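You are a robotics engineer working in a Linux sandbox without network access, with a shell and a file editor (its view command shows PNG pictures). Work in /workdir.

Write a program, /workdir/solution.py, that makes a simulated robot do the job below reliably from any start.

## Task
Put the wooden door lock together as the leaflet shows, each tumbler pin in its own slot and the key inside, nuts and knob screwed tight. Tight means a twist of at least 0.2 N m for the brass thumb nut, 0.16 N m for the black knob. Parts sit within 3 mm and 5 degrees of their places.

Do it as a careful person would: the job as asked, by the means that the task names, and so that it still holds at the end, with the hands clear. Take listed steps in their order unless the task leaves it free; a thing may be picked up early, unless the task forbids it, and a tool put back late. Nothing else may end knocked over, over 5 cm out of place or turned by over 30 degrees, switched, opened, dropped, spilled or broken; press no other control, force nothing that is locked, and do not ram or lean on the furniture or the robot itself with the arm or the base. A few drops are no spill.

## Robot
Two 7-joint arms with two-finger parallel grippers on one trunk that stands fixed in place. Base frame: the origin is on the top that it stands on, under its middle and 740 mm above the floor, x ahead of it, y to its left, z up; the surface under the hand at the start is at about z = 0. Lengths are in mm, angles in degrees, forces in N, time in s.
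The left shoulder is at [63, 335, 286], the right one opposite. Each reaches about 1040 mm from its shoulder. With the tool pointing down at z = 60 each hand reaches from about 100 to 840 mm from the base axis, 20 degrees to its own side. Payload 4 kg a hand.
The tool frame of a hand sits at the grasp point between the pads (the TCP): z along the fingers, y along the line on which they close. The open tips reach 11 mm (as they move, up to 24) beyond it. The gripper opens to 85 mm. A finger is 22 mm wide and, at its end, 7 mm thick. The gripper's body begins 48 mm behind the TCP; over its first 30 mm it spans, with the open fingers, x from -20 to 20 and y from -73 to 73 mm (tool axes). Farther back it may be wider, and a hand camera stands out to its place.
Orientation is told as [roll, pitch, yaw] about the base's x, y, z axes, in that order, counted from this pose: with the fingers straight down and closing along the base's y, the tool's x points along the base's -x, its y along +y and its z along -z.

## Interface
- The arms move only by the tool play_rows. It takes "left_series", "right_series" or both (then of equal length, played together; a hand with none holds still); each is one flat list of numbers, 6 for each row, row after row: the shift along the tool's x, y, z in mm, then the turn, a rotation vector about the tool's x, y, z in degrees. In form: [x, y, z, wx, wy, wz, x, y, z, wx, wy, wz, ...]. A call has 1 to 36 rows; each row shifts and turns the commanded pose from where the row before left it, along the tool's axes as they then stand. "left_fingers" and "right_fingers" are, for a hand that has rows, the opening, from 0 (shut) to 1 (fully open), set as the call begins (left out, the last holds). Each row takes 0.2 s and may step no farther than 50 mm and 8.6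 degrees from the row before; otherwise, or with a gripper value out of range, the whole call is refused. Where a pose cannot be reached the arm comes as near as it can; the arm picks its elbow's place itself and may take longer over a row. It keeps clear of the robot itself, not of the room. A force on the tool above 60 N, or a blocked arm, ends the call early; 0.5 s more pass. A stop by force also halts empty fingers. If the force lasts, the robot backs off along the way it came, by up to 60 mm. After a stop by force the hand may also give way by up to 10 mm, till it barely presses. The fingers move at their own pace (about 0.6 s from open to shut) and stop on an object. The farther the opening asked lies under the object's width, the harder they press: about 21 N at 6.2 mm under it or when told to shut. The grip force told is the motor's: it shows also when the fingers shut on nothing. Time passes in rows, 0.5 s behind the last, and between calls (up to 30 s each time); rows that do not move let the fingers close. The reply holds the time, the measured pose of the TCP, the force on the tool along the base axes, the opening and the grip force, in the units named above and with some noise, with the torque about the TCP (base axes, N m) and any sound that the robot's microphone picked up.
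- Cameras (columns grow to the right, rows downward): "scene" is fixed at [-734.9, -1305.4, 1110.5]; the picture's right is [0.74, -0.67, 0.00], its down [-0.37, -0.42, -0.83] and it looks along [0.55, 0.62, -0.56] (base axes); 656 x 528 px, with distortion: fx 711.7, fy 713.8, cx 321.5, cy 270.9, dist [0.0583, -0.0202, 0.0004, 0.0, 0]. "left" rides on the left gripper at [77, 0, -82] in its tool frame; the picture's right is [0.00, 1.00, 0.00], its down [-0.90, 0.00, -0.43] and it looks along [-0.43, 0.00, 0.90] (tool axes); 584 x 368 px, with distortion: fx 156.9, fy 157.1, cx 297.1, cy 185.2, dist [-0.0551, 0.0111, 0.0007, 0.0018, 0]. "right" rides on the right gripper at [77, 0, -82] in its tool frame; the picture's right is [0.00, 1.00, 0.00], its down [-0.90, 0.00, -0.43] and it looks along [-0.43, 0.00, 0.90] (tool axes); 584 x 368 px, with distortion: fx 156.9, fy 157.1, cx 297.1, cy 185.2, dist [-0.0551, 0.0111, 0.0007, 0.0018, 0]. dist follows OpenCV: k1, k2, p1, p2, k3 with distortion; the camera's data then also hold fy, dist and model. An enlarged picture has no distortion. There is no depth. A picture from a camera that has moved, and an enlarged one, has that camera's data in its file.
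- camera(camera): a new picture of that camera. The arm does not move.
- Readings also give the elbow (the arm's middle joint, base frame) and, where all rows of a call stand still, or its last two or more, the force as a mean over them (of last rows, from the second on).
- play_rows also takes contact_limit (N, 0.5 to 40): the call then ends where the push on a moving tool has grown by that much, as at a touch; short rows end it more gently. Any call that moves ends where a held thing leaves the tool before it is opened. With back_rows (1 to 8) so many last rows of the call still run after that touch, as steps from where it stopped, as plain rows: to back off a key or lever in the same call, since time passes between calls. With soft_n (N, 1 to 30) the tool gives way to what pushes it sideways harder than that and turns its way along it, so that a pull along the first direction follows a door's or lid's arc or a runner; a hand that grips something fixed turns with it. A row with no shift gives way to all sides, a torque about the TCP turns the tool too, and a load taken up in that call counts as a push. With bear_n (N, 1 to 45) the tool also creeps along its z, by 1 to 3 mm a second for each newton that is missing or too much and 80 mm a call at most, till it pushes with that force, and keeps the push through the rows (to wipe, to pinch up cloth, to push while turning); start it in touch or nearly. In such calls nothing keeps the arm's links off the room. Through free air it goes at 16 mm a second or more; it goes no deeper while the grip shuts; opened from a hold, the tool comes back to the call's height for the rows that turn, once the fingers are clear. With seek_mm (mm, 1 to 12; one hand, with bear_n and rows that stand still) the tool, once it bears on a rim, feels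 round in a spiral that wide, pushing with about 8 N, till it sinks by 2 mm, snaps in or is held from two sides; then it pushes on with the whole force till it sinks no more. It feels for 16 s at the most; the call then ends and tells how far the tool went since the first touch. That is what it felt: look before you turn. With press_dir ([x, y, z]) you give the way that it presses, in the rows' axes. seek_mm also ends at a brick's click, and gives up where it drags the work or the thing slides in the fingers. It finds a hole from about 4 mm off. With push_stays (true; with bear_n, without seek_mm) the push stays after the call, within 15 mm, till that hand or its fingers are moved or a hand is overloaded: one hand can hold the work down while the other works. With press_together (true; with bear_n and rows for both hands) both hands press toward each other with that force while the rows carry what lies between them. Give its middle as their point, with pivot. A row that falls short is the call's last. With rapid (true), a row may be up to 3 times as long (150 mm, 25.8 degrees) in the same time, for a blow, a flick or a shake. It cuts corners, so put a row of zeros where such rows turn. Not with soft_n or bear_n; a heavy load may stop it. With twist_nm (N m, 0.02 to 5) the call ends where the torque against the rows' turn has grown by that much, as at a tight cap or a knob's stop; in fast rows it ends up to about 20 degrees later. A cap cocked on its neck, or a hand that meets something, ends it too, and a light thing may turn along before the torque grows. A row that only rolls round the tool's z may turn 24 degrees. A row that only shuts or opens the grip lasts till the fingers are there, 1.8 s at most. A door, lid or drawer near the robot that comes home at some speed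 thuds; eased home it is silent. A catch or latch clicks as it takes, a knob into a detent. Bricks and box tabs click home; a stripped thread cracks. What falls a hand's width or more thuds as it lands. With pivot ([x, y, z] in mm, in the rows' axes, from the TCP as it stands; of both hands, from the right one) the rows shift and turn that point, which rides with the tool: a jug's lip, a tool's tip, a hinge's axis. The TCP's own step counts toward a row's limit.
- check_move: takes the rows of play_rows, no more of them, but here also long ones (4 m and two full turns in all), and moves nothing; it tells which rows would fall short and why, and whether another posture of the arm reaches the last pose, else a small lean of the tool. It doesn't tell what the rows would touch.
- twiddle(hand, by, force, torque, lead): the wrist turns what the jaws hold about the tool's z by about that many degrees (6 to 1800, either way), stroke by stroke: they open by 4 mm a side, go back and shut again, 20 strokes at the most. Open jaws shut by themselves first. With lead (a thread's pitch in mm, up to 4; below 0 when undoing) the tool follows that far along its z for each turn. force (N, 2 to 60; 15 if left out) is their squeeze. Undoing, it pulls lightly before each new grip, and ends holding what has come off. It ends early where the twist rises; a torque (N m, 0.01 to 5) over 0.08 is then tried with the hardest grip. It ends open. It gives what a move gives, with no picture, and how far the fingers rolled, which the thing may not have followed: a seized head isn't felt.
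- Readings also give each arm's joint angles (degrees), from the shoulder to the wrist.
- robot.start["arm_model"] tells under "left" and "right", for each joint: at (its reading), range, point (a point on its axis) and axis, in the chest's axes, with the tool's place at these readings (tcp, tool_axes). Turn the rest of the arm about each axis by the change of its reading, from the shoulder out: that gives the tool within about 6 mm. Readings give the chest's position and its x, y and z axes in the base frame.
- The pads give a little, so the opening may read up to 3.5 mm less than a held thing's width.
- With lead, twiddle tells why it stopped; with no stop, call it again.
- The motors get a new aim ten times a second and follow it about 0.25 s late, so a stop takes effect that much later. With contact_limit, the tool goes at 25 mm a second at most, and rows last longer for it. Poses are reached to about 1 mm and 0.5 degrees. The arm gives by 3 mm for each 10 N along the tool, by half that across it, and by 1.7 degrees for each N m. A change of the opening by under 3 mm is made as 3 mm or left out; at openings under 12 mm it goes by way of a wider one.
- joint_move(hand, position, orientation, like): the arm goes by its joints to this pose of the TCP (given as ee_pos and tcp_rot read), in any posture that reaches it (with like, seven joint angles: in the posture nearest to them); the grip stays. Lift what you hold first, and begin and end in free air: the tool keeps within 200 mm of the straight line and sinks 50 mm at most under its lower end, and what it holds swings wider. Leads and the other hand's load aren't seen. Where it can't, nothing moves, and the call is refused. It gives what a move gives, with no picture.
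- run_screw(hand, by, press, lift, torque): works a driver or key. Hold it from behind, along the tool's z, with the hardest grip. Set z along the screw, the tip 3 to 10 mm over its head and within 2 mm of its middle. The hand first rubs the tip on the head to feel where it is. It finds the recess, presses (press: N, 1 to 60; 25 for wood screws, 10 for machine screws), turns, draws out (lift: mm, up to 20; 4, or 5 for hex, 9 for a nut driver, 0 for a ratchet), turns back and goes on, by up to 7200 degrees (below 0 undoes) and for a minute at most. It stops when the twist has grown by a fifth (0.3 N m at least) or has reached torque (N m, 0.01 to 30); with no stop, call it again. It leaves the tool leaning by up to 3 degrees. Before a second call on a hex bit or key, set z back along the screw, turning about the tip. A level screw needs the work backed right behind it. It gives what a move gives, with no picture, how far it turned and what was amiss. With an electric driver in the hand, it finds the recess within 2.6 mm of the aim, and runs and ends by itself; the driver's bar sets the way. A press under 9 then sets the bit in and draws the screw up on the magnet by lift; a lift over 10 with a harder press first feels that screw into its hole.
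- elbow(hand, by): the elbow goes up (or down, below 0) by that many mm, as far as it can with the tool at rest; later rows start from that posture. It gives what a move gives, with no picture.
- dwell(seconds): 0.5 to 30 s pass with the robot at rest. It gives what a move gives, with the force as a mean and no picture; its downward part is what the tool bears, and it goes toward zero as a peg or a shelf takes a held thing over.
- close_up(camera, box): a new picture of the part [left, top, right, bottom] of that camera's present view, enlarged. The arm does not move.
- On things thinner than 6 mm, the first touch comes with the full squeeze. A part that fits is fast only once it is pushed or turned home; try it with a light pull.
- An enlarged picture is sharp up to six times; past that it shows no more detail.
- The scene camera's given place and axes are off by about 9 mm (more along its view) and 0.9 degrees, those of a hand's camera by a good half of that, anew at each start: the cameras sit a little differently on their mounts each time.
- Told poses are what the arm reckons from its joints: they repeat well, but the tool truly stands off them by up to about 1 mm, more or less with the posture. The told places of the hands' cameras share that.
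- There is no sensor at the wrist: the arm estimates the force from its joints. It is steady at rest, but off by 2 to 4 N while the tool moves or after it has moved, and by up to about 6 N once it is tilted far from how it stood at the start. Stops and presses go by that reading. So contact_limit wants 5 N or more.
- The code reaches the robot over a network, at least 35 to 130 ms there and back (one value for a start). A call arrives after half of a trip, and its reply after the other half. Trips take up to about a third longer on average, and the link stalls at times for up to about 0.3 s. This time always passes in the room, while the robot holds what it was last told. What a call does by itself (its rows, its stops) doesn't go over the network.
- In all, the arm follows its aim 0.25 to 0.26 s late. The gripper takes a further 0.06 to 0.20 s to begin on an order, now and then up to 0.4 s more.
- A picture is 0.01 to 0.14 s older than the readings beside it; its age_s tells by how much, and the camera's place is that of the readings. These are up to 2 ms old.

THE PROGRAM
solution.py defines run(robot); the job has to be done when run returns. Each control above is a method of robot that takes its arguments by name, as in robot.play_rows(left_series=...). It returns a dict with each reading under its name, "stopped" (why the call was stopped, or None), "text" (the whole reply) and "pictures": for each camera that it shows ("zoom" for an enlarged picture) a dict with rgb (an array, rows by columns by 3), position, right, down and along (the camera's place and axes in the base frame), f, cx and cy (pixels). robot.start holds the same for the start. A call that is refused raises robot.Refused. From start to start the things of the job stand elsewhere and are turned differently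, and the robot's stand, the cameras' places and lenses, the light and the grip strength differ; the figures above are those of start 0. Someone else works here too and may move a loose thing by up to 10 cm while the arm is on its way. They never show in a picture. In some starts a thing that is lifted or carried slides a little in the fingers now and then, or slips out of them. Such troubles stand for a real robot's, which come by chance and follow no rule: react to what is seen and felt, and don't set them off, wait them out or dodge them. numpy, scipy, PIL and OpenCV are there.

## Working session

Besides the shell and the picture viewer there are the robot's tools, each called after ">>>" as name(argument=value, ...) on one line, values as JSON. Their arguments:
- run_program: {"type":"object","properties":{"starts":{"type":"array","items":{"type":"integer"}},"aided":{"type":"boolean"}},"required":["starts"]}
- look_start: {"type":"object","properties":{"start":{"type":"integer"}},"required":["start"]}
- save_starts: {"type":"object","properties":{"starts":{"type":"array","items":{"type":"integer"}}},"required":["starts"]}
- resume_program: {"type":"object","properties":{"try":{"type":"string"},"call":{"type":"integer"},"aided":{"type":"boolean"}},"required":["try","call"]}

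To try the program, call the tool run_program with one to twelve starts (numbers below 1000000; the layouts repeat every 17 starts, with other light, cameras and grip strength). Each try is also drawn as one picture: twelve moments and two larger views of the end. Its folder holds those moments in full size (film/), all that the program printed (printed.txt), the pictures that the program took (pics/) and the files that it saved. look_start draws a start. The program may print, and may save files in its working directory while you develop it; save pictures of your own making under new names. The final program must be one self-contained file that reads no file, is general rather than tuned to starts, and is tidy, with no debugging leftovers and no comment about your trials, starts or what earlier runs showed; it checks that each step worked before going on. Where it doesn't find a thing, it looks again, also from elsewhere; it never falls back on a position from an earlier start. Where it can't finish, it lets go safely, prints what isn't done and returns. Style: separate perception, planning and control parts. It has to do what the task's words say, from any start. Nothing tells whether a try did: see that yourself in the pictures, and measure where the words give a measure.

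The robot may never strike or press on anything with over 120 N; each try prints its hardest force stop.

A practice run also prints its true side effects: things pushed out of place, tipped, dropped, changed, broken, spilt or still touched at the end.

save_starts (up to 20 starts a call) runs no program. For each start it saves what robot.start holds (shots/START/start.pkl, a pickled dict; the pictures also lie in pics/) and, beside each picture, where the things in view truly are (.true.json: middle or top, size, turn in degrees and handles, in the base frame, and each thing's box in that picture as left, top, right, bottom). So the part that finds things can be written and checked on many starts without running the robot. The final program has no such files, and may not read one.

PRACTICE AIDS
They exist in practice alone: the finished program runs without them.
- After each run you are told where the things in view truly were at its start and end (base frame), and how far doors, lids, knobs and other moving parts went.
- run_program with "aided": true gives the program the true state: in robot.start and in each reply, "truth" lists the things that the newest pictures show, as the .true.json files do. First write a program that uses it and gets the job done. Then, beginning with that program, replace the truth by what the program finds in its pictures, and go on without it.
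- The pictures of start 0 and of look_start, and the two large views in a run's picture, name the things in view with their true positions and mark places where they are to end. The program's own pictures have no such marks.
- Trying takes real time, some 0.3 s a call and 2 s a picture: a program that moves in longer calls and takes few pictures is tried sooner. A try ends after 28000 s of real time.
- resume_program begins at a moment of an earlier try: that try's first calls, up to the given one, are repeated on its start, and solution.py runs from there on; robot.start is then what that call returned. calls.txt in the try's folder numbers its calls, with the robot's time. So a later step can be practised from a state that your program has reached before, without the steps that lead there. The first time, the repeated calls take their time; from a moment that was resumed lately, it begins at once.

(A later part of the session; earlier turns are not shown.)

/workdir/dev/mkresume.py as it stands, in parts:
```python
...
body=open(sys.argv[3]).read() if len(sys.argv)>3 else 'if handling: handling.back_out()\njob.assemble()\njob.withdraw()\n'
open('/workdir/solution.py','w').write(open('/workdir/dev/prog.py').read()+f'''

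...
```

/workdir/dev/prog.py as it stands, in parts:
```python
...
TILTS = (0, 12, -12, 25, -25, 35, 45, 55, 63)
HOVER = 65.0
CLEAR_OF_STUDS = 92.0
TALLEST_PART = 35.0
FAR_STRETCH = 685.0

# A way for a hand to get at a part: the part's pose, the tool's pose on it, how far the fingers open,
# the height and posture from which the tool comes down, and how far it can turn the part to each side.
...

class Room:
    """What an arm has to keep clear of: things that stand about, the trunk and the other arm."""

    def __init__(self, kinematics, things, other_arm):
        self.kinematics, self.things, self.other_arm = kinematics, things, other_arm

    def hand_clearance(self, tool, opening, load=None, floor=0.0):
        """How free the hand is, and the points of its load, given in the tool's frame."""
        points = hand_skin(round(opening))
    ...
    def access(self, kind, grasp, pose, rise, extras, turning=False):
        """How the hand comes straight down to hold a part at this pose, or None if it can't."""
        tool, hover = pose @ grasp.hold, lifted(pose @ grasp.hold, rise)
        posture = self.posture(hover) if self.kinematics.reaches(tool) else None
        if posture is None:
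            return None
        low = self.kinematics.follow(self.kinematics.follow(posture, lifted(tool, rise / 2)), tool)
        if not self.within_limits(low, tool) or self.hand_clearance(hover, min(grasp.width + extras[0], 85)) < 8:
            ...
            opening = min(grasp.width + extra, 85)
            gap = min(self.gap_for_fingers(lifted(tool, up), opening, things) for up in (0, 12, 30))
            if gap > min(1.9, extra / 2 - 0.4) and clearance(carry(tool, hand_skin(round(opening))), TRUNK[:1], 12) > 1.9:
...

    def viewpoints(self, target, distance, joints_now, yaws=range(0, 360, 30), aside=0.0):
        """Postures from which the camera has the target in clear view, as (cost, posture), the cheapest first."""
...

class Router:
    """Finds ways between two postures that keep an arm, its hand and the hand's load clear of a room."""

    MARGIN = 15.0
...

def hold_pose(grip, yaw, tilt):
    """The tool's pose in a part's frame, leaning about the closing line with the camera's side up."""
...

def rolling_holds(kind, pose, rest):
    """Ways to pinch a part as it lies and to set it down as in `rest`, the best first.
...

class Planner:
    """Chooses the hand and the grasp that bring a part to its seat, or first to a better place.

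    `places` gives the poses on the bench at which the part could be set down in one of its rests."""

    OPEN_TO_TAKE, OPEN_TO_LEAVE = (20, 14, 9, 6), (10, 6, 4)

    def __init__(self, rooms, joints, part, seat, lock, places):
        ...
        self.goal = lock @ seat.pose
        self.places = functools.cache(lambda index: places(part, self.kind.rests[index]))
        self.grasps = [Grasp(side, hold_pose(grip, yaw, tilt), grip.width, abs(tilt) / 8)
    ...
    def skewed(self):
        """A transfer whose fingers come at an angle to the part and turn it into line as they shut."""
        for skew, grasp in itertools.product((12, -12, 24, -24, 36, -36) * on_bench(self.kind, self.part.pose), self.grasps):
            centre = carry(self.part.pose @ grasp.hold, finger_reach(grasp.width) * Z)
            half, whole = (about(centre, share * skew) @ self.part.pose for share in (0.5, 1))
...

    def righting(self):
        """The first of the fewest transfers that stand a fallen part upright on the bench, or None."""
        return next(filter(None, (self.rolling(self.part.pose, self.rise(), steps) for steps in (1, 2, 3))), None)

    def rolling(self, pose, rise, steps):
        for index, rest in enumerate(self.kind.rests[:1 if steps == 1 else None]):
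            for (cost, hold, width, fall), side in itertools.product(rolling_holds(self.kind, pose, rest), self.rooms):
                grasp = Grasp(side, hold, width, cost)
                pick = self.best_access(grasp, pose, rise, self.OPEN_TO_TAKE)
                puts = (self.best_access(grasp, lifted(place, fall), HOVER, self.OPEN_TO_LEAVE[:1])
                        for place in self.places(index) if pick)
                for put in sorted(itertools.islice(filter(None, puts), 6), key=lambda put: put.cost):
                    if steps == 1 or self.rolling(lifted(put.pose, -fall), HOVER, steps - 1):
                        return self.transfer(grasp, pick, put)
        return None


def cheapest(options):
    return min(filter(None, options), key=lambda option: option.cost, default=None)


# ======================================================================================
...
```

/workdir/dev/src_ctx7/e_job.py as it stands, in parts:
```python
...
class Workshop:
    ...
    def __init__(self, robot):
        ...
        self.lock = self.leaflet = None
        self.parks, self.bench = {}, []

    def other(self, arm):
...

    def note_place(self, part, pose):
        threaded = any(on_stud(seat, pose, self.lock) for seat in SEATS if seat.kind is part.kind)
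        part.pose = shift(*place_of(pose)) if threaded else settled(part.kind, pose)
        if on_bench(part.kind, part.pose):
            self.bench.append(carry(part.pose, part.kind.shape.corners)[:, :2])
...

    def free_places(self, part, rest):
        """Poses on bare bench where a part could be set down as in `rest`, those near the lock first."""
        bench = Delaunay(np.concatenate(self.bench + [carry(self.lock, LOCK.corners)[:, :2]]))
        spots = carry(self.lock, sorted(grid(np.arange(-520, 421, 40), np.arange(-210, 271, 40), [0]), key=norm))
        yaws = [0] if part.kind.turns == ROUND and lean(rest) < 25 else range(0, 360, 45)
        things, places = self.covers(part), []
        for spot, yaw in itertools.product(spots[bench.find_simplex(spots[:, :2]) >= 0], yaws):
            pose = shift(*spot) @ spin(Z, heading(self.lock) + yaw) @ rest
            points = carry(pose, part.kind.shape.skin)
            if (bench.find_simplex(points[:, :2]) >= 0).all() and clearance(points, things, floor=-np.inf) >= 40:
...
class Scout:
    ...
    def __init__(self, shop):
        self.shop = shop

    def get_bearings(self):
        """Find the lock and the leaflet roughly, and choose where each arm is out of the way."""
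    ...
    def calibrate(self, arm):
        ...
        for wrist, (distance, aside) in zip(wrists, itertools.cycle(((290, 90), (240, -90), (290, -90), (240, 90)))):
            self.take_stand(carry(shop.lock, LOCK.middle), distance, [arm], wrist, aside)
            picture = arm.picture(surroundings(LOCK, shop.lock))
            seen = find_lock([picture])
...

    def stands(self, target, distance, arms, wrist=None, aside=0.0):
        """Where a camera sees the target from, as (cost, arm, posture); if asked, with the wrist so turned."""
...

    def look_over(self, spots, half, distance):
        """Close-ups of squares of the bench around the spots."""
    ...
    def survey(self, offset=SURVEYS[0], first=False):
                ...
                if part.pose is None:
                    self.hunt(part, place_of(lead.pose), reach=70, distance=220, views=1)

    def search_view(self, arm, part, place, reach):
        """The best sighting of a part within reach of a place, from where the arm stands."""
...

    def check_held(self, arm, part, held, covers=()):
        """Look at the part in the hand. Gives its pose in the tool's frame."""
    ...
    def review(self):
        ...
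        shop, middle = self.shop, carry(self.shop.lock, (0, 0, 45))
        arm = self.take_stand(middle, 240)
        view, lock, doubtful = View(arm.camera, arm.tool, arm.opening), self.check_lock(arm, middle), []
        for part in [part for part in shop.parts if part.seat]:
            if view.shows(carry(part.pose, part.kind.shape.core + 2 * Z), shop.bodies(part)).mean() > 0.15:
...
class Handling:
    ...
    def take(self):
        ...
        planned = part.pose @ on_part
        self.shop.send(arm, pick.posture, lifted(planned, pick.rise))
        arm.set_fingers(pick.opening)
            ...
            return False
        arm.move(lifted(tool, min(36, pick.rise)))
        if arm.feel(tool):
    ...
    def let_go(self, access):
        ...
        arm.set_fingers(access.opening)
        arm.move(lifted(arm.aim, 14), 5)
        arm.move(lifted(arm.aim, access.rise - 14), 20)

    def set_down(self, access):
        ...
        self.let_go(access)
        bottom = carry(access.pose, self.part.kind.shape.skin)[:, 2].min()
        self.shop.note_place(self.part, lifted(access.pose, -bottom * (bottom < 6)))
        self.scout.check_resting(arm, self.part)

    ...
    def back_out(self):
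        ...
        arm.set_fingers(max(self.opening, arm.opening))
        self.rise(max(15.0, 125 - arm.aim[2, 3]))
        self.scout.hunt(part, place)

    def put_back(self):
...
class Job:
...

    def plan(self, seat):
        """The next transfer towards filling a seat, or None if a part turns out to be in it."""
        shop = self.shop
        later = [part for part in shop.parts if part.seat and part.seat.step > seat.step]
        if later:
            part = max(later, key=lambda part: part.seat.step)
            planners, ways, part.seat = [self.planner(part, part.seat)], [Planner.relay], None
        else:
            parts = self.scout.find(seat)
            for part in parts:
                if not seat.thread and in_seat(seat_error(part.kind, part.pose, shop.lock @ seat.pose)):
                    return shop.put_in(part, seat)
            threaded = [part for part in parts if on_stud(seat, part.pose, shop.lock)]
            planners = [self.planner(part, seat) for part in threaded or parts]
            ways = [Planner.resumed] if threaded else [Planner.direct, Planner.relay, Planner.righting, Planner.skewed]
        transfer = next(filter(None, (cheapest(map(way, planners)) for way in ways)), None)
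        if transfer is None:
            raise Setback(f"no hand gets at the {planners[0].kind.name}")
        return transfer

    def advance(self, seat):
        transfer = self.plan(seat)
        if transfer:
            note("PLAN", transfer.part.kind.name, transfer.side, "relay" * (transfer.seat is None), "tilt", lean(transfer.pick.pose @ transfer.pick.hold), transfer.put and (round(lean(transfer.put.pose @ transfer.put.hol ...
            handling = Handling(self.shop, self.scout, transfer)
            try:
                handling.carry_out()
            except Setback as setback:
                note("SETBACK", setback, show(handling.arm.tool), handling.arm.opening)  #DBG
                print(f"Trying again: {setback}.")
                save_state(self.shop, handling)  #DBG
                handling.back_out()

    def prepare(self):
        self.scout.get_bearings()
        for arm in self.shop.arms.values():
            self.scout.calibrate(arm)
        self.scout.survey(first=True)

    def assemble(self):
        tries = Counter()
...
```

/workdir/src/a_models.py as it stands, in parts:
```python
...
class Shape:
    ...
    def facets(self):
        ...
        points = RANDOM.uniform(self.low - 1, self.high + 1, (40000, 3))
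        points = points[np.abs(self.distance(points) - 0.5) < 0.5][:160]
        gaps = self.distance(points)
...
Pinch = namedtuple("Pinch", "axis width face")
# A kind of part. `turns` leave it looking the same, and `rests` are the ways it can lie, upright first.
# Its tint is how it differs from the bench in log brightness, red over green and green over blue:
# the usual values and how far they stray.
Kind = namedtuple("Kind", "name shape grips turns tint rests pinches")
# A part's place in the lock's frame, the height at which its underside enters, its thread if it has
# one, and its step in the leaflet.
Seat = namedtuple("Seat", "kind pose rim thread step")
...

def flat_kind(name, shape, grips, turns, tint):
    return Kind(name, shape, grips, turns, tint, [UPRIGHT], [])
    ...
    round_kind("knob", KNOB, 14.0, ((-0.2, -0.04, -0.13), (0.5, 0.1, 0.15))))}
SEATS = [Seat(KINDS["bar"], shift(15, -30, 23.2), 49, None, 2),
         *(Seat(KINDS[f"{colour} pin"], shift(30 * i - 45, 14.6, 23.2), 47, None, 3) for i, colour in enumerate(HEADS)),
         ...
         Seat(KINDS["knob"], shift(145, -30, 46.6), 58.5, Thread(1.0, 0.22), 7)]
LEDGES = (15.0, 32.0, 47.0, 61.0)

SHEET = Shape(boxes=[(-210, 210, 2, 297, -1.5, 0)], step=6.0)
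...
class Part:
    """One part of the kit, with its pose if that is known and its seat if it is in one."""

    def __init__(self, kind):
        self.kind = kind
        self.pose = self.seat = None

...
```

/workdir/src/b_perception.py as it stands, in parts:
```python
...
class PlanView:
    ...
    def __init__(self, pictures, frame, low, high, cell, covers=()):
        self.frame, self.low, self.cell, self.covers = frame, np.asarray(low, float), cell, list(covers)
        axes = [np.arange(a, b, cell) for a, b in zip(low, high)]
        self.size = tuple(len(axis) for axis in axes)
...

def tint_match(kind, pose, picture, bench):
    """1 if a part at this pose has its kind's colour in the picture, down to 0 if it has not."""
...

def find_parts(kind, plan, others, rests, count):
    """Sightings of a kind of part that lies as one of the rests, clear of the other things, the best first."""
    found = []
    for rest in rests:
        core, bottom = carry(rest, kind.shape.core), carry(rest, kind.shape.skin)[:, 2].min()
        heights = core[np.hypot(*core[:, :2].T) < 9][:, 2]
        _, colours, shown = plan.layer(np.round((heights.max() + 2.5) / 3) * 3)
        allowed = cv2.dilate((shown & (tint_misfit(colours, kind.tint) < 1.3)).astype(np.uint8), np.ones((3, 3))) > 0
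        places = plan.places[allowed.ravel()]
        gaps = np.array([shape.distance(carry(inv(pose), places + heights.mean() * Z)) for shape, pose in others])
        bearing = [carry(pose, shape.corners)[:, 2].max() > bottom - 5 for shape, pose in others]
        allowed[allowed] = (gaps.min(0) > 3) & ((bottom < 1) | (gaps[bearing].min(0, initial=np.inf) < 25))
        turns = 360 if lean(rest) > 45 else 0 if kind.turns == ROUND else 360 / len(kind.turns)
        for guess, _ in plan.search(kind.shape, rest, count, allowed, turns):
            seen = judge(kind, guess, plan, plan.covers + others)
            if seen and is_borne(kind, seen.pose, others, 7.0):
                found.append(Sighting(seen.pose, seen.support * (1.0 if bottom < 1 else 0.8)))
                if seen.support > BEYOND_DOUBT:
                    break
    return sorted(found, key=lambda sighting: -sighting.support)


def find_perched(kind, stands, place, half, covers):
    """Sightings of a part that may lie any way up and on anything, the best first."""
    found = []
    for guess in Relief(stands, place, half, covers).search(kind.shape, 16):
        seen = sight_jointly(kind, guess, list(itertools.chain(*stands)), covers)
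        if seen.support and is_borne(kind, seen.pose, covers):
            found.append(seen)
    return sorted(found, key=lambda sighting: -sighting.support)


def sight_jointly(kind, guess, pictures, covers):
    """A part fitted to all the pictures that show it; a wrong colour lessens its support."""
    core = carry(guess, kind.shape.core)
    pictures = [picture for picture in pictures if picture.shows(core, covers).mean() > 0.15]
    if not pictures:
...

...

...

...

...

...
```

```bash
cd /workdir && cat > /tmp/e2.py <<'EOF'
import sys; sys.path.insert(0,'/workdir/dev')
from ed import *
# ---------------- models
sub(a,'< 0.5][:160]','< 0.5][:300]')
span(a,'# A kind of part. `turns`','# A part\'s place in the lock','''# A kind of part. `turns` leave it looking the same, and `rests` are the ways it can lie, upright first.
# `landings` are the ways to set it down, the best first; from an unsteady one it falls into the nearest rest.
# Its tint is how it differs from the bench in log brightness, red over green and green over blue:
# the usual values and how far they stray.
Kind = namedtuple("Kind", "name shape grips turns tint rests landings pinches")
''')
span(a,'def flat_kind(','SEATS = [Seat(','''def pinch(axis, x, y, z):
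    """The pinch along an axis on the block between these bounds."""
    bounds = np.array([x, y, z], float)
    face = [[(low + high) / 2] if along else spaced(low + 1, high - 1, 2) for (low, high), along in zip(bounds, axis)]
    return Pinch(axis, np.ptp(axis @ bounds), grid(*face))


def board_kind(tint):
    pinches = [pinch(Y, (x - 8, x + 8), (-13, 13), (14, 29)) for x in (0, 25, -25)]
    return Kind("front board", BOARD, [Grip(0, 0, (0,), 26, 14.5)], (0, 180), tint, [UPRIGHT], [UPRIGHT], pinches)


def bar_kind(tint):
    on_stud_and_end = spin(Y, -2.4) @ spin(X, 180)
    pinches = [pinch(Y, (x - 6, x + 6), (-15, 15), (0, 23.4)) for x in (15, -15, -45, 50)]
    pinches += [pinch(Z, (x - 6, x + 6), (-15, 15), (0, 23.4)) for x in (15, -15, -45, 50)]
    return Kind("bar", BAR, [Grip(x, 0, (0, 180), 30, 11.5) for x in (15, -15)], (0,), tint,
                rests_of(BAR, spin(X, 90), spin(X, -90), on_stud_and_end),
                rests_of(BAR, *(spin(X, roll) for roll in (35, -35, 90, -90, 122, -122, 180))), pinches)


def key_kind(tint):
    blocks = [((-110, -94), (-25.9, 8)), ((-30, -14), (-17.7, 0)), ((-60, -44), (-17.7, 0))]
    pinches = [pinch(axis, x, y, (0, 11.2)) for axis in (Y, Z) for x, y in blocks]
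    return Kind("key", KEY, [Grip(-102, -9, (0, 180), 34, 2.5), Grip(-22, -8.85, (0, 180), 17.7, 2.5)], (0,), tint,
                rests_of(KEY, spin(X, 180)), rests_of(KEY, spin(X, 42), spin(X, -42), spin(Y, 33), spin(X, 180)), pinches)


def pin_kind(colour, tint):
    shape, head = PINS[colour], HEADS[colour]
    grips = [Grip(0, min(32, head / 2 + 19), (90, 270), 14, 16), Grip(0, -15, (90, 270), 14, 2.5),
             Grip(0, 0, (0, 180), 76, 2.5)]
    on_head = spin(Y, 180) @ spin(X, -np.degrees(np.arctan2(12.2, 38 + head)))
    rests = rests_of(shape, spin(Y, 90), spin(Y, -90), on_head)
    pinches = [pinch(Y, (-7, 7), (-38, 38), (0, 11.8))]
    pinches += [pinch(axis, (-7, 7), y, z) for y, z in (((-15, -3), (0, 11.8)), ((26, 38), (0, 24)), ((-38, -26), (0, 11.8)))
                for axis in (X, Z)]
    return Kind(f"{colour} pin", shape, grips, (0,), tint, rests, rests, pinches)


def round_kind(name, shape, floor, tint):
    *_, radius, low, high = shape.drums[shape.drums[:, 2].argmax()]
    rests = rests_of(shape, spin(Y, 90), spin(Y, 180))
    pinches = [Pinch(Y, 2 * radius, grid([0], [0], spaced(low, high, 0.5))), pinch(Z, (-7, 7), (-7, 7), (0, shape.high[2]))]
    return Kind(name, shape, [Grip(0, 0, (0,), 2 * radius, floor)], ROUND, tint, rests, rests, pinches)


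KINDS = {kind.name: kind for kind in (
    board_kind(((0.33, 0.21, 0.17), (0.35, 0.1, 0.12))),
    bar_kind(((-0.06, 0.19, 0.01), (0.35, 0.12, 0.16))),
    key_kind(((0.64, 0.03, 0.15), (0.45, 0.12, 0.14))),
    pin_kind("yellow", ((0.6, 0.07, 0.6), (0.45, 0.17, 0.33))),
    pin_kind("red", ((-0.18, 0.54, 0.0), (0.5, 0.26, 0.2))),
    pin_kind("cream", ((0.75, -0.05, 0.04), (0.45, 0.14, 0.16))),
    pin_kind("black", ((-0.25, -0.04, -0.13), (0.55, 0.1, 0.14))),
    round_kind("nut", NUT, 2.5, ((0.5, 0.0, 0.55), (0.8, 0.24, 0.6))),
    round_kind("knob", KNOB, 14.0, ((-0.2, -0.04, -0.13), (0.5, 0.1, 0.15))))}
''')
sub(a,'LEDGES = (15.0, 32.0, 47.0, 61.0)\n','')
sub(a,'''    """One part of the kit, with its pose if that is known and its seat if it is in one."""''','''    """One part of the kit, with its pose if that is known, its seat if it is in one, and where it was last sought."""''')
sub(a,'self.pose = self.seat = None','self.pose = self.seat = self.lost_at = None')
# ---------------- perception
sub(b,'''        self.frame, self.low, self.cell, self.covers = frame, np.asarray(low, float), cell, list(covers)
''','''        self.pictures, self.frame, self.covers = pictures, frame, list(covers)
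        self.low, self.cell = np.asarray(low, float), cell
''')
span(b,'def find_parts(','def is_borne(','''def find_parts(kind, plan, others, rests, count):
    """Sightings of a kind of part that lies on the bench as one of the rests, clear of the other things, the best first."""
    found = []
    for rest in rests:
        core = carry(rest, kind.shape.core)
        heights = core[np.hypot(*core[:, :2].T) < 9][:, 2]
        _, colours, shown = plan.layer(np.round((heights.max() + 2.5) / 3) * 3)
        allowed = cv2.dilate((shown & (tint_misfit(colours, kind.tint) < 1.3)).astype(np.uint8), np.ones((3, 3))) > 0
        places = plan.places[allowed.ravel()] + heights.mean() * Z
        allowed[allowed] = np.min([shape.distance(carry(inv(pose), places)) for shape, pose in others], 0) > 3
        turns = 360 if lean(rest) > 45 else 0 if kind.turns == ROUND else 360 / len(kind.turns)
        for guess, _ in plan.search(kind.shape, rest, count, allowed, turns):
            seen = judge(kind, guess, plan, plan.covers + others)
            if seen and abs(gap_to(kind, seen.pose, others)) < 7:
                found.append(seen)
                if seen.support > BEYOND_DOUBT:
                    break
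    return sorted(found, key=lambda sighting: -sighting.support)


def find_perched(kind, stands, place, half, covers):
    """Sightings of a part that may lie any way up and on anything, the best first."""
    pictures = list(itertools.chain(*stands))
    found = [sight_jointly(kind, guess, pictures, covers) for guess in Relief(stands, place, half, covers).search(kind.shape, 24)]
    return sorted(found, key=lambda sighting: -sighting.support)


def sight_jointly(kind, guess, pictures, covers):
    """A part fitted to all the pictures that show it. It counts for less if it seems to float, and not if it is sunk."""
    core = carry(guess, kind.shape.core)
    pictures = [picture for picture in pictures if picture.shows(core, covers).mean() > 0.15]
    if not pictures:
        return Sighting(guess, 0.0)
    pose, support = fit(kind.shape, guess, pictures, UNBOUND, (3, 1.5, 0.7), covers, shift(*core.mean(0)))
    return Sighting(pose, support * np.interp(gap_to(kind, pose, covers), (-6, -3, 3, 6), (0, 1, 1, 0.9)))


''')
span(b,'def is_borne(','def on_bench(','''def gap_to(kind, pose, things):
    """How far a part at this pose is from touching the bench or one of the things; below zero if it is sunk in."""
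    points = carry(pose, kind.shape.skin)
    return min(points[:, 2].min(), *(shape.distance(carry(inv(at), points)).min() for shape, at in things))


''')
span(b,'def settled(','def sight_loose(','''def fallen(kind, pose):
    """The pose of a part that has come down from this pose into its nearest way to rest."""
    rest = max(kind.rests, key=lambda rest: rest[2, :3] @ pose[2, :3])
    return levelled(pose @ inv(rest)) @ rest


def settled(kind, pose):
    """The pose, made exact if the part lies on the bench in one of its ways to rest."""
    if kind.turns == ROUND and lean(pose) > 25:
        pose = pose @ spin(Z, np.degrees(np.arctan2(-pose[2, 1], -pose[2, 0])))
    return fallen(kind, pose) if on_bench(kind, pose) else pose


''')
sub(b,'''        if seen.support > best.support + (0.12 if on_bench(kind, best.pose) else 0) and is_borne(kind, seen.pose, covers):
            best = seen
    return best
''','''        if seen.support > max(best.support, resting.support + 0.12) and abs(gap_to(kind, seen.pose, covers)) < 3.5:
            best = seen
    return best
''')
sub(b,'''    best = fit(kind.shape, guess, [picture], RESTING, (6, 3, 1.5, 0.7), covers, middle)
''','''    best = resting = fit(kind.shape, guess, [picture], RESTING, (6, 3, 1.5, 0.7), covers, middle)
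''')
sub(b,'''        if best.support > (CLEAR if on_bench(kind, best.pose) else 0.9):
''','''        if best.support > (CLEAR if best is resting else 0.9):
''')
sub(b,'"""A part near a guessed pose: lying on the bench, or else perched aslant on something."""','"""A part near a guessed pose: at the same height and slant, or else tipped a little."""')
# ---------------- planning
sub(c,'''    """What an arm has to keep clear of: things that stand about, the trunk and the other arm."""

    def __init__(self, kinematics, things, other_arm):
        self.kinematics, self.things, self.other_arm = kinematics, things, other_arm
''','''    """What an arm has to keep clear of: things that stand about, the trunk and the other arm.

    `misses` are the tool's poses for grips that went wrong; none is tried a third time."""

    def __init__(self, kinematics, things, other_arm, misses):
        self.kinematics, self.things, self.other_arm, self.misses = kinematics, things, other_arm, misses
''')
sub(c,'''        """How the hand comes straight down to hold a part at this pose, or None if it can't."""
        tool, hover = pose @ grasp.hold, lifted(pose @ grasp.hold, rise)
        posture = self.posture(hover) if self.kinematics.reaches(tool) else None
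        if posture is None:
            return None
''','''        """How the hand comes down to hold a part at this pose, or None if it can't."""
        tool, hover = pose @ grasp.hold, above(pose @ grasp.hold, rise)
        posture = self.posture(hover) if self.kinematics.reaches(tool) else None
        if posture is None or sum(alike(tool, miss, 6, 8) for miss in self.misses) > 1:
            return None
''')
sub(c,'self.gap_for_fingers(lifted(tool, up), opening, things)','self.gap_for_fingers(above(tool, up), opening, things)')
span(c,'    def viewpoints(self','\n\nclass Router','''    def viewpoints(self, target, distance, joints_now, dislike, aside):
        """Postures from which the camera has the target in clear view, as (cost, posture).

        `dislike` tells what a posture and the camera's place in it cost besides."""
        outward = np.cross(target - self.kinematics.shoulder, Z)
        found, patch = [], target + grid([-30, 0, 30], [-30, 0, 30], [10])
        for slant in (0, 20, -15, 35, 50):
            for yaw in range(0, 360, 30):
                tool = spin(outward / norm(outward), slant) @ spin(Z, yaw) @ TOOL_DOWN
                tool[:3, 3] = target - tool[:3, :3] @ (distance * SIGHT_LINE + CAMERA_PLACE + aside * Y)
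                joints = self.posture(tool)
                if joints is not None and self.hand_clearance(tool, 85) > 30:
                    eye = carry(tool, CAMERA_PLACE)
                    hidden = np.any([shape.hides(carry(inv(pose), eye), carry(inv(pose), patch))
                                     for shape, pose in self.things + TRUNK if shape.radius > 200], 0).mean()
                    effort = abs(slant) / 4 + np.abs(joints - joints_now).max() / 20
                    found.append((effort + 30 * hidden + dislike(joints, eye), joints))
            if slant != 0 and any(cost < 12 for cost, _ in found):
                break
        return found
''')
sub(c,'''def hold_pose(''','''def above(tool, height):
    """An open hand's pose on its way to or from a hold. The last stretch runs along the faces that it takes."""
    way, near = Z - tool[2, 1] * tool[:3, 1], min(height, LAST_STRETCH)
    return shift(*near * way / norm(way) + (height - near) * Z) @ tool


def hold_pose(''')
sub(c,'HOVER = 65.0\n','HOVER = 65.0\nLAST_STRETCH = 36.0\n')
span(c,'def rolling_holds(','class Planner:','''def rolling_holds(kind, pose, landing, things):
    """Ways to pinch a part as it lies among the things and to set it down as in `landing`, the best first.

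    Each is (cost, the tool's pose in the part's frame, the width, how far the part falls when let go)."""
    things = [(shape, inv(at) @ pose) for shape, at in things if gap_to(kind, lifted(pose, 1e3), [(shape, lifted(at, 1e3))]) < 40]
    ups, holds = np.array([pose[2, :3], landing[2, :3]]), []
    for (axis, width, face), sign, angle in itertools.product(kind.pinches, (1, -1), range(0, 360, 10)):
        ahead = carry(spin(axis, angle), np.roll(axis, 1))
        tips = shift(*face.mean(0))
        tips[:3, :3] = np.c_[np.cross(sign * axis, ahead), sign * axis, ahead]
        slants = np.degrees(np.arccos(np.clip(-ups @ ahead, -1, 1)))
        if slants[0] > 66 or slants[1] > 92:
            continue
        seen = carry(inv(tips), face) - TIP_OFFSETS[:, None]
        covered = ((np.abs(seen[..., 0]) < 10) & (seen[..., 2] < -1)).mean(1)
        hand = hand_skin(round(min(width + 5, 85))) - finger_reach(width) * Z
        lowest = [(carry(at @ tips, TIP_OFFSETS) + (carry(at @ tips, hand) - place_of(at @ tips)).min(0))[:, 2] for at in (pose, landing)]
        fall = np.maximum(2.3 - lowest[1], 0)
        costs = 20 * (1 - covered) + 2 * fall + norm(TIP_OFFSETS - 4 * Z, axis=1) / 20
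        fitting = np.flatnonzero((lowest[0] > 2.3) & (covered > 0.25) & (fall < 7))
        fingers = hand[hand[:, 2] > -20]
        for shape, back in things:
            points = carry(back @ tips, (TIP_OFFSETS[fitting, None] + fingers).reshape(-1, 3))
            fitting = fitting[(shape.distance(points).reshape(-1, len(fingers)) > 1.8).all(1)]
        if len(fitting):
            best = fitting[costs[fitting].argmin()]
            hold = tips @ shift(*TIP_OFFSETS[best]) @ shift(0, 0, -finger_reach(width))
            lever = norm(face.mean(0) - kind.shape.middle)
            holds.append((costs[best] + slants.max() / 8 + lever / 15, hold, width, fall[best]))
    return sorted(holds, key=lambda option: option[0])


''')
sub(c,'FAR_STRETCH = 685.0\n','FAR_STRETCH = 685.0\nTIP_OFFSETS = grid(np.arange(-14.0, 15, 2), [0], np.arange(-6.0, 15))\n')
sub(c,'could be set down in one of its rests."""','could be set down in one of its landings."""')
sub(c,'(20, 14, 9, 6), (10, 6, 4)','(20, 14, 9, 6, 4), (10, 6, 4)')
sub(c,'places(part, self.kind.rests[index])','places(part, self.kind.landings[index])')
sub(c,'''        for skew, grasp in itertools.product((12, -12, 24, -24, 36, -36) * on_bench(self.kind, self.part.pose), self.grasps):
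''','''        upright = on_bench(self.kind, self.part.pose) and self.part.pose[2, 2] > 0.8
        for skew, grasp in itertools.product((12, -12, 24, -24, 36, -36) * upright, self.grasps):
''')
span(c,'    def righting(self):','\n\ndef cheapest','''    def righting(self):
        """A transfer that sets the part down on the bench, upright or else so that it can be rolled on from there."""
        def leads_on(put):
            return any(any(self.rolling(fallen(self.kind, put.pose), HOVER, better)) for better in self.kind.landings[:index])

        for index, landing in enumerate(self.kind.landings):
            for grasp, pick, fall in itertools.islice(self.rolling(self.part.pose, self.rise(), landing), 6):
                puts = (self.best_access(grasp, lifted(place, fall), HOVER, self.OPEN_TO_LEAVE[:1]) for place in self.places(index))
                puts = sorted(itertools.islice(filter(None, puts), 8), key=lambda put: put.cost)
                if puts:
                    return self.transfer(grasp, pick, next(filter(leads_on, puts), puts[0]))
        return None

    def rolling(self, pose, rise, landing):
        """The grasps that take the part at a pose and suit a landing, each with its access and the part's fall."""
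        things = next(iter(self.rooms.values())).things
        for (cost, hold, width, fall), side in itertools.product(rolling_holds(self.kind, pose, landing, things), self.rooms):
            grasp = Grasp(side, hold, width, cost)
            if pick := self.best_access(grasp, pose, rise, self.OPEN_TO_TAKE):
                yield grasp, pick, fall
''')
EOF
python3 /tmp/e2.py && grep -n "is_borne\|LEDGES\|viewpoints\|Room(" src/*.py
```

```text
src/c_planning.py:237:    def viewpoints(self, target, distance, joints_now, dislike, aside):
src/e_job.py:41:        return Room(arm.kinematics, self.bodies(but) + self.fixtures(), body)
src/e_job.py:145:            for cost, joints in self.shop.room(arm).viewpoints(target, distance, arm.joints, yaws, aside)[:1]:
src/e_job.py:204:        rests = kind.rests + [lifted(rest, ledge) for ledge in LEDGES for rest in kind.rests]
```

```bash
cd /workdir && cat > /tmp/e3.py <<'EOF'
import sys; sys.path.insert(0,'/workdir/dev')
from ed import *
sub(c,'''    things = [(shape, inv(at) @ pose) for shape, at in things if gap_to(kind, lifted(pose, 1e3), [(shape, lifted(at, 1e3))]) < 40]
''','''    things = [(shape, inv(at) @ pose) for shape, at in things if is_near(kind, pose, shape, at)]
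''')
sub(c,'''class Room:
''','''def is_near(kind, pose, shape, at):
    """Whether a shape stands so close to a part that it may be in the fingers' way."""
    return clearance(carry(pose, kind.shape.skin), [(shape, at)], floor=-np.inf) < 40


class Room:
''')
sub(e,'''        self.parks, self.bench = {}, []
''','''        self.parks, self.bench, self.misses = {}, [], []
''')
sub(e,'self.bodies(but) + self.fixtures(), body)','self.bodies(but) + self.fixtures(), body, self.misses)')
sub(e,'''    def note_place(self, part, pose):
        threaded = any(on_stud(seat, pose, self.lock) for seat in SEATS if seat.kind is part.kind)
        part.pose = shift(*place_of(pose)) if threaded else settled(part.kind, pose)
''','''    def loose(self):
        """The parts that aren't in yet and whose places are known."""
        return [part for part in self.parts if part.pose is not None and not part.seat]

    def is_threaded(self, kind, pose):
        return any(on_stud(seat, pose, self.lock) for seat in SEATS if seat.kind is kind)

    def strays(self):
        """The loose parts that lie on or against something other than the bench, the topmost first."""
        parts = [part for part in self.loose() if not on_bench(part.kind, part.pose) and not self.is_threaded(part.kind, part.pose)]
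        return sorted(parts, key=lambda part: -carry(part.pose, part.kind.shape.middle)[2])

    def note_place(self, part, pose):
        part.pose = shift(*place_of(pose)) if self.is_threaded(part.kind, pose) else settled(part.kind, pose)
''')
sub(e,'''    def free_places(self, part, rest):
        """Poses on bare bench where a part could be set down as in `rest`, those near the lock first."""''','''    def free_places(self, part, landing):
        """Poses on bare bench where a part could be set down as in `landing`, those near the lock first."""''')
sub(e,'lean(rest) < 25 else range(0, 360, 45)','lean(landing) < 25 else range(0, 360, 45)')
sub(e,'+ yaw) @ rest\n','+ yaw) @ landing\n')
sub(e,'''        self.shop = shop

    def get_bearings''','''        self.shop, self.arm = shop, None

    def get_bearings''')
sub(e,'''            self.take_stand(carry(shop.lock, LOCK.middle), distance, [arm], wrist, aside)
''','''            self.take_stand(carry(shop.lock, LOCK.middle), distance, [arm], lambda joints, _: abs(joints[6] - wrist) / 3, aside)
''')
span(e,'    def stands(self','    def look_over(','''    def stands(self, target, distance, arms, dislike=lambda joints, eye: 0.0, aside=0.0):
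        """Where a camera sees the target from, as (cost, arm, posture)."""
        return [(cost + 6 * self.shop.is_parked(arm), arm, joints) for arm in arms
                for cost, joints in self.shop.room(arm).viewpoints(target, distance, arm.joints, dislike, aside)]

    def take_stand(self, target, distance, arms=None, *wishes):
        """Bring a camera to where it sees the target. Its arm is then the scout's arm."""
        options = self.stands(target, distance, arms or self.shop.arms.values(), *wishes)
        if not options:
            raise Setback("no camera gets a view of the place")
        _, self.arm, joints = min(options, key=lambda option: option[0])
        self.shop.send(self.arm, joints)
        self.arm.open_wide()

''')
sub(e,'self.hunt(part, place_of(lead.pose), reach=70, distance=220, views=1)','self.hunt(part, place_of(lead.pose), reach=70, distance=220, views=1)')
span(e,'    def search_view(self','    def check_held(','''    def scan(self, arm, part, place, reach):
        """A plan of close-ups that would show a part within reach of a place, from where the arm stands."""
        radius, centre = part.kind.shape.radius, shift(*place[:2])
        half, view = reach + radius, View(arm.camera, arm.tool, arm.opening)
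        count = int(np.ceil(half / max(110, 2 * radius)))
        steps = (2 * np.arange(count) + 1 - count) * half / count
        tile = grid([-1, 0, 1], [-1, 0, 1], [0, 0.3]) * (half / count + 10)
        tiles = [carry(centre, tile + offset) for offset in grid(steps, steps, [0])]
        pictures = [arm.picture(tile[view.shows(tile)]) for tile in tiles if view.shows(tile).sum() > 5]
        keep("wide", pictures, kind=part.kind.name, place=place, reach=reach, others=[(s.boxes, s.drums, p) for s, p in self.shop.covers(part)])  #DBG
        return PlanView(pictures, centre, (-half, -half), (half, half), 1.5 if radius < 30 else 2.0, self.shop.covers(part))

    def search_bench(self, arm, part, plan):
        """The best sighting of a part on the bench in a plan, borne out by a close-up."""
        kind, sightings = part.kind, []
        for lead in distinct(find_parts(kind, plan, self.shop.bodies(part), kind.rests, 4), 5, 25)[:4]:
            picture = arm.picture(surroundings(kind.shape, lead.pose, 20))
            seen = sight_loose(kind, lead.pose, picture, plan.covers)
            sightings.append(Sighting(seen.pose, seen.support * tint_match(kind, seen.pose, picture, bench_colour([plan]))))
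            note("lead", kind.name, show(lead.pose), lead.support, "->", show(seen.pose), seen.support, sightings[-1].support)  #DBG
            keep("lead", [picture], kind=kind.name, guess=lead.pose, pose=seen.pose)  #DBG
            if sightings[-1].support > CLEAR:
                break
        return best_of(sightings)

    def search_heights(self, part, plans, place, reach):
        """The best sighting of a part that lies on other things, in the plans from several stands and a close-up."""
        kind, covers, stands, sightings = part.kind, plans[0].covers, [plan.pictures for plan in plans], []
        for lead in distinct(find_perched(kind, stands, place, reach + kind.shape.radius, covers), 5, 25)[:3]:
            picture = self.arm.picture(surroundings(kind.shape, lead.pose, 15))
            seen = sight_jointly(kind, lead.pose, [picture, *itertools.chain(*stands[:-1])], covers)
            match = tint_match(kind, seen.pose, picture, bench_colour(plans))
            sightings.append(Sighting(seen.pose, seen.support * (0.7 + 0.3 * match)))
            note("perch", kind.name, show(lead.pose), lead.support, "->", show(seen.pose), seen.support, match)  #DBG
            keep("perch", [picture], kind=kind.name, guess=lead.pose, pose=seen.pose)  #DBG
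            if sightings[-1].support > BEYOND_DOUBT:
                break
        return best_of(sightings)

    def search_round(self, part, place, reach, distance, views):
        """The best sighting of a part around a place, from one side after another."""
        def nearness(_, eye):
            return sum(max(0.0, 110 - norm((eye - place_of(plan.pictures[0].eye))[:2])) / 3 for plan in plans)

        plans, best = [], Sighting(None, 0.0)
        for _ in range(views):
            with contextlib.suppress(Setback):
                self.take_stand(place * (1, 1, 0), distance, None, nearness)
                plan = self.scan(self.arm, part, place, reach)
                if plan.bench:
                    plans.append(plan)
                    best = best_of([best, self.search_bench(self.arm, part, plan)])
            if best.support > CLEAR:
                return best
        return best_of([best, self.search_heights(part, plans, place, reach)]) if len(plans) > 1 else best

    def hunt(self, part, place, reach=170, distance=280, views=3):
        """Look for a part around a place, and once more where that leaves a doubt."""
        part.pose = None
        seen = self.search_round(part, place, reach, distance, views)
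        if FAINT < seen.support < (SURE + CLEAR) / 2 and views > 1:
            seen = best_of([seen, self.search_round(part, carry(seen.pose, part.kind.shape.middle), 50, distance - 40, views)])
        note("HUNT", part.kind.name, seen.support and show(seen.pose @ shift(*part.kind.shape.middle)), seen.support, true_of(part.kind, place if seen.pose is None else place_of(seen.pose)))  #DBG
        if seen.support > (LIKELY if seen.support and on_bench(part.kind, seen.pose) else SURE):
            self.shop.note_place(part, seen.pose)

    def recover(self, part, place):
        """Look for a part that has got away near a place, and at the loose ones that it may have pushed."""
        part.lost_at = place
        self.hunt(part, place)
        for other in self.shop.loose() if part.pose is not None else ():
            if other is not part and is_near(part.kind, part.pose, other.kind.shape, other.pose):
                with contextlib.suppress(Setback):
                    self.check_resting(self.arm, other)

    def find(self, seat):
        """The parts that could go in a seat and whose places are known, after as many looks as that takes."""
        def known():
            return [part for part in self.shop.loose() if part.kind is seat.kind]

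        part = next(part for part in self.shop.parts if part.kind is seat.kind and not part.seat)
        for offset, place in zip(self.SURVEYS, (place_of(self.shop.lock), part.lost_at, None)):
            if not known():
                self.survey(offset)
            if not known() and place is not None:
                self.hunt(part, place, reach=220, distance=330)
        if not known():
            raise Setback(f"the {seat.kind.name} is nowhere to be seen")
        return known()

    def check_resting(self, arm, part):
        """Look at a part that the hand is about to take, and for it if it isn't as it was."""
        shop, known = self.shop, part.pose
        picture = arm.picture(surroundings(part.kind.shape, known))
        seen = sight_loose(part.kind, known, picture, shop.covers(part))
        note("resting", part.kind.name, show(inv(known) @ seen.pose), seen.support)  #DBG
        keep("resting", [picture], kind=part.kind.name, guess=known, pose=seen.pose)  #DBG
        if seen.support < (CLEAR if on_bench(part.kind, known) else SURE):
            other = self.search_bench(arm, part, self.scan(arm, part, place_of(known), 110))
            seen = other if other.support > seen.support + 0.05 else seen
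        if seen.support < (LIKELY + SURE) / 2:
            raise Setback(f"the {part.kind.name} isn't where it was")
        shop.note_place(part, seen.pose)

''')
sub(b,'''def tint_match(''','''def bench_colour(plans):
    return np.median([colour for plan in plans for colour in plan.bench.values()], 0)


def tint_match(''')
sub(e,'''        arm = self.take_stand(middle, 240)
        view, lock''','''        self.take_stand(middle, 240)
        arm = self.arm
        view, lock''')
# handling
sub(e,'self.shop.send(arm, pick.posture, lifted(planned, pick.rise))','self.shop.send(arm, pick.posture, above(planned, pick.rise))')
sub(e,'arm.move(lifted(tool, min(36, pick.rise)))','arm.move(above(tool, min(LAST_STRETCH, pick.rise)))')
sub(e,'''        arm.move(lifted(arm.aim, 14), 5)
        arm.move(lifted(arm.aim, access.rise - 14), 20)
''','''        hold = arm.aim
        arm.move(above(hold, 14), 5)
        if lean(hold @ spin(X, 90)) < 85:
            arm.move(above(hold, LAST_STRETCH), 5)
        arm.move(above(hold, access.rise), 20)
''')
sub(e,'''        bottom = carry(access.pose, self.part.kind.shape.skin)[:, 2].min()
        self.shop.note_place(self.part, lifted(access.pose, -bottom * (bottom < 6)))
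''','''        self.shop.note_place(self.part, fallen(self.part.kind, access.pose))
''')
sub(e,'''        self.rise(max(15.0, 125 - arm.aim[2, 3]))
        self.scout.hunt(part, place)
''','''        if arm.aim[2, 3] < 110:
            arm.move(above(arm.aim, 15), 5)
        self.rise(max(5.0, 125 - arm.aim[2, 3]))
        self.scout.recover(part, place)
''')
span(e,'    def plan(self, seat):','    def prepare(self):','''    def plan(self, seat):
        """The next transfer towards filling a seat, or None if the work has to be looked at anew."""
        shop, parts = self.shop, self.scout.find(seat)
        for part, other in itertools.product(shop.loose(), self.empty_seats()):
            if other.kind is part.kind and other.step == seat.step and in_place(other, part.pose, shop.lock):
                return shop.put_in(part, other)
        later = sorted((part for part in shop.parts if part.seat and part.seat.step > seat.step), key=lambda part: -part.seat.step)
        threaded = [part for part in parts if on_stud(seat, part.pose, shop.lock)]
        if in_the_way := [part for part in shop.strays() if part not in parts or not later] + later:
            part = in_the_way[0]
            own, part.seat = next(other for other in SEATS if other.kind is part.kind), None
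            planners, ways = [self.planner(part, own)], [Planner.relay, Planner.righting]
        elif self.in_doubt:
            self.in_doubt = False
            return self.scout.review()
        elif threaded:
            planners, ways = [self.planner(part, seat) for part in threaded], [Planner.resumed]
        else:
            planners = [self.planner(part, seat) for part in parts]
            ways = [Planner.direct, Planner.relay, Planner.skewed, Planner.righting]
        transfer = next(filter(None, (cheapest(map(way, planners)) for way in ways)), None)
        if transfer is None:
            shop.misses.clear()
            planners[0].part.pose, planners[0].part.lost_at = None, place_of(planners[0].part.pose)
            raise Setback(f"no hand gets at the {planners[0].kind.name}")
        return transfer

    def advance(self, seat):
        transfer = self.plan(seat)
        if transfer:
            note("PLAN", transfer.part.kind.name, transfer.side, "relay" * (transfer.seat is None), "tilt", lean(transfer.pick.pose @ transfer.pick.hold), transfer.put and (round(lean(transfer.put.pose @ transfer.put.hold)), round(lean(transfer.put.pose)), transfer.put.opening, transfer.put.sweep), transfer.cost, transfer.pick.opening)  #DBG
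            handling = Handling(self.shop, self.scout, transfer)
            try:
                handling.carry_out()
            except Setback as setback:
                note("SETBACK", setback, show(handling.arm.tool), handling.arm.opening)  #DBG
                print(f"Trying again: {setback}.")
                save_state(self.shop, handling)  #DBG
                self.shop.misses.append(transfer.pick.pose @ transfer.pick.hold)
                self.in_doubt |= transfer.part.pose is None and seat.step in self.OPEN_STEPS
                handling.back_out()

''')
EOF
python3 /tmp/e3.py && sed -n '/^class Job/,$p' src/e_job.py
```

```text
class Job:
    """The leaflet's steps, one after another."""

    TRIES = 14
    REVIEWED_STEPS = (3, 4)

    def __init__(self, robot):
        self.shop = Workshop(robot)
        self.scout = Scout(self.shop)

    def empty_seats(self):
        return [seat for seat in SEATS if not any(part.seat is seat for part in self.shop.parts)]

    def planner(self, part, seat):
        shop = self.shop
        return Planner({side: shop.room(arm, part) for side, arm in shop.arms.items()},
                       {side: arm.joints for side, arm in shop.arms.items()}, part, seat, shop.lock, shop.free_places)

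    def plan(self, seat):
        """The next transfer towards filling a seat, or None if the work has to be looked at anew."""
        shop, parts = self.shop, self.scout.find(seat)
        for part, other in itertools.product(shop.loose(), self.empty_seats()):
            if other.kind is part.kind and other.step == seat.step and in_place(other, part.pose, shop.lock):
                return shop.put_in(part, other)
        later = sorted((part for part in shop.parts if part.seat and part.seat.step > seat.step), key=lambda part: -part.seat.step)
        threaded = [part for part in parts if on_stud(seat, part.pose, shop.lock)]
        if in_the_way := [part for part in shop.strays() if part not in parts or not later] + later:
            part = in_the_way[0]
            own, part.seat = next(other for other in SEATS if other.kind is part.kind), None
            planners, ways = [self.planner(part, own)], [Planner.relay, Planner.righting]
        elif self.in_doubt:
            self.in_doubt = False
            return self.scout.review()
        elif threaded:
            planners, ways = [self.planner(part, seat) for part in threaded], [Planner.resumed]
        else:
            planners = [self.planner(part, seat) for part in parts]
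            ways = [Planner.direct, Planner.relay, Planner.skewed, Planner.righting]
        transfer = next(filter(None, (cheapest(map(way, planners)) for way in ways)), None)
        if transfer is None:
            shop.misses.clear()
            planners[0].part.pose, planners[0].part.lost_at = None, place_of(planners[0].part.pose)
            raise Setback(f"no hand gets at the {planners[0].kind.name}")
        return transfer

    def advance(self, seat):
        transfer = self.plan(seat)
        if transfer:
            note("PLAN", transfer.part.kind.name, transfer.side, "relay" * (transfer.seat is None), "tilt", lean(transfer.pick.pose @ transfer.pick.hold), transfer.put and (round(lean(transfer.put.pose @ transfer.put.hold)), round(lean(transfer.put.pose)), transfer.put.opening, transfer.put.sweep), transfer.cost, transfer.pick.opening)  #DBG
            handling = Handling(self.shop, self.scout, transfer)
            try:
                handling.carry_out()
            except Setback as setback:
                note("SETBACK", setback, show(handling.arm.tool), handling.arm.opening)  #DBG
                print(f"Trying again: {setback}.")
                save_state(self.shop, handling)  #DBG
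                self.shop.misses.append(transfer.pick.pose @ transfer.pick.hold)
                self.in_doubt |= transfer.part.pose is None and seat.step in self.OPEN_STEPS
                handling.back_out()

    def prepare(self):
        self.scout.get_bearings()
        for arm in self.shop.arms.values():
            self.scout.calibrate(arm)
        self.scout.survey(first=True)

    def assemble(self):
        tries = Counter()
        while seats := self.empty_seats():
            seat = seats[0]
            tries[id(seat)] += 1
            if tries[id(seat)] > self.TRIES:
                raise Setback(f"the {seat.kind.name} won't go in its place")
            save_state(self.shop)  #DBG
            try:
                self.advance(seat)
                if seat.step in self.REVIEWED_STEPS and all(other.step > seat.step for other in self.empty_seats()):
                    self.scout.review()
            except Setback as setback:
                note("SETBACK outer", setback)  #DBG
                print(f"Trying again: {setback}.")

    def withdraw(self):
        """Get both hands clear of the work."""
        for arm in self.shop.parks:
            with contextlib.suppress(Setback):
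                self.shop.park(arm)


def run(robot):
    job = Job(robot)
    try:
        job.prepare()
        job.assemble()
        print("The lock is together.")
    except Setback as setback:
        note("FAILED", setback)  #DBG
        print(f"Given up: {setback}. Not in place: {', '.join(seat.kind.name for seat in job.empty_seats())}.")
    job.withdraw()
```

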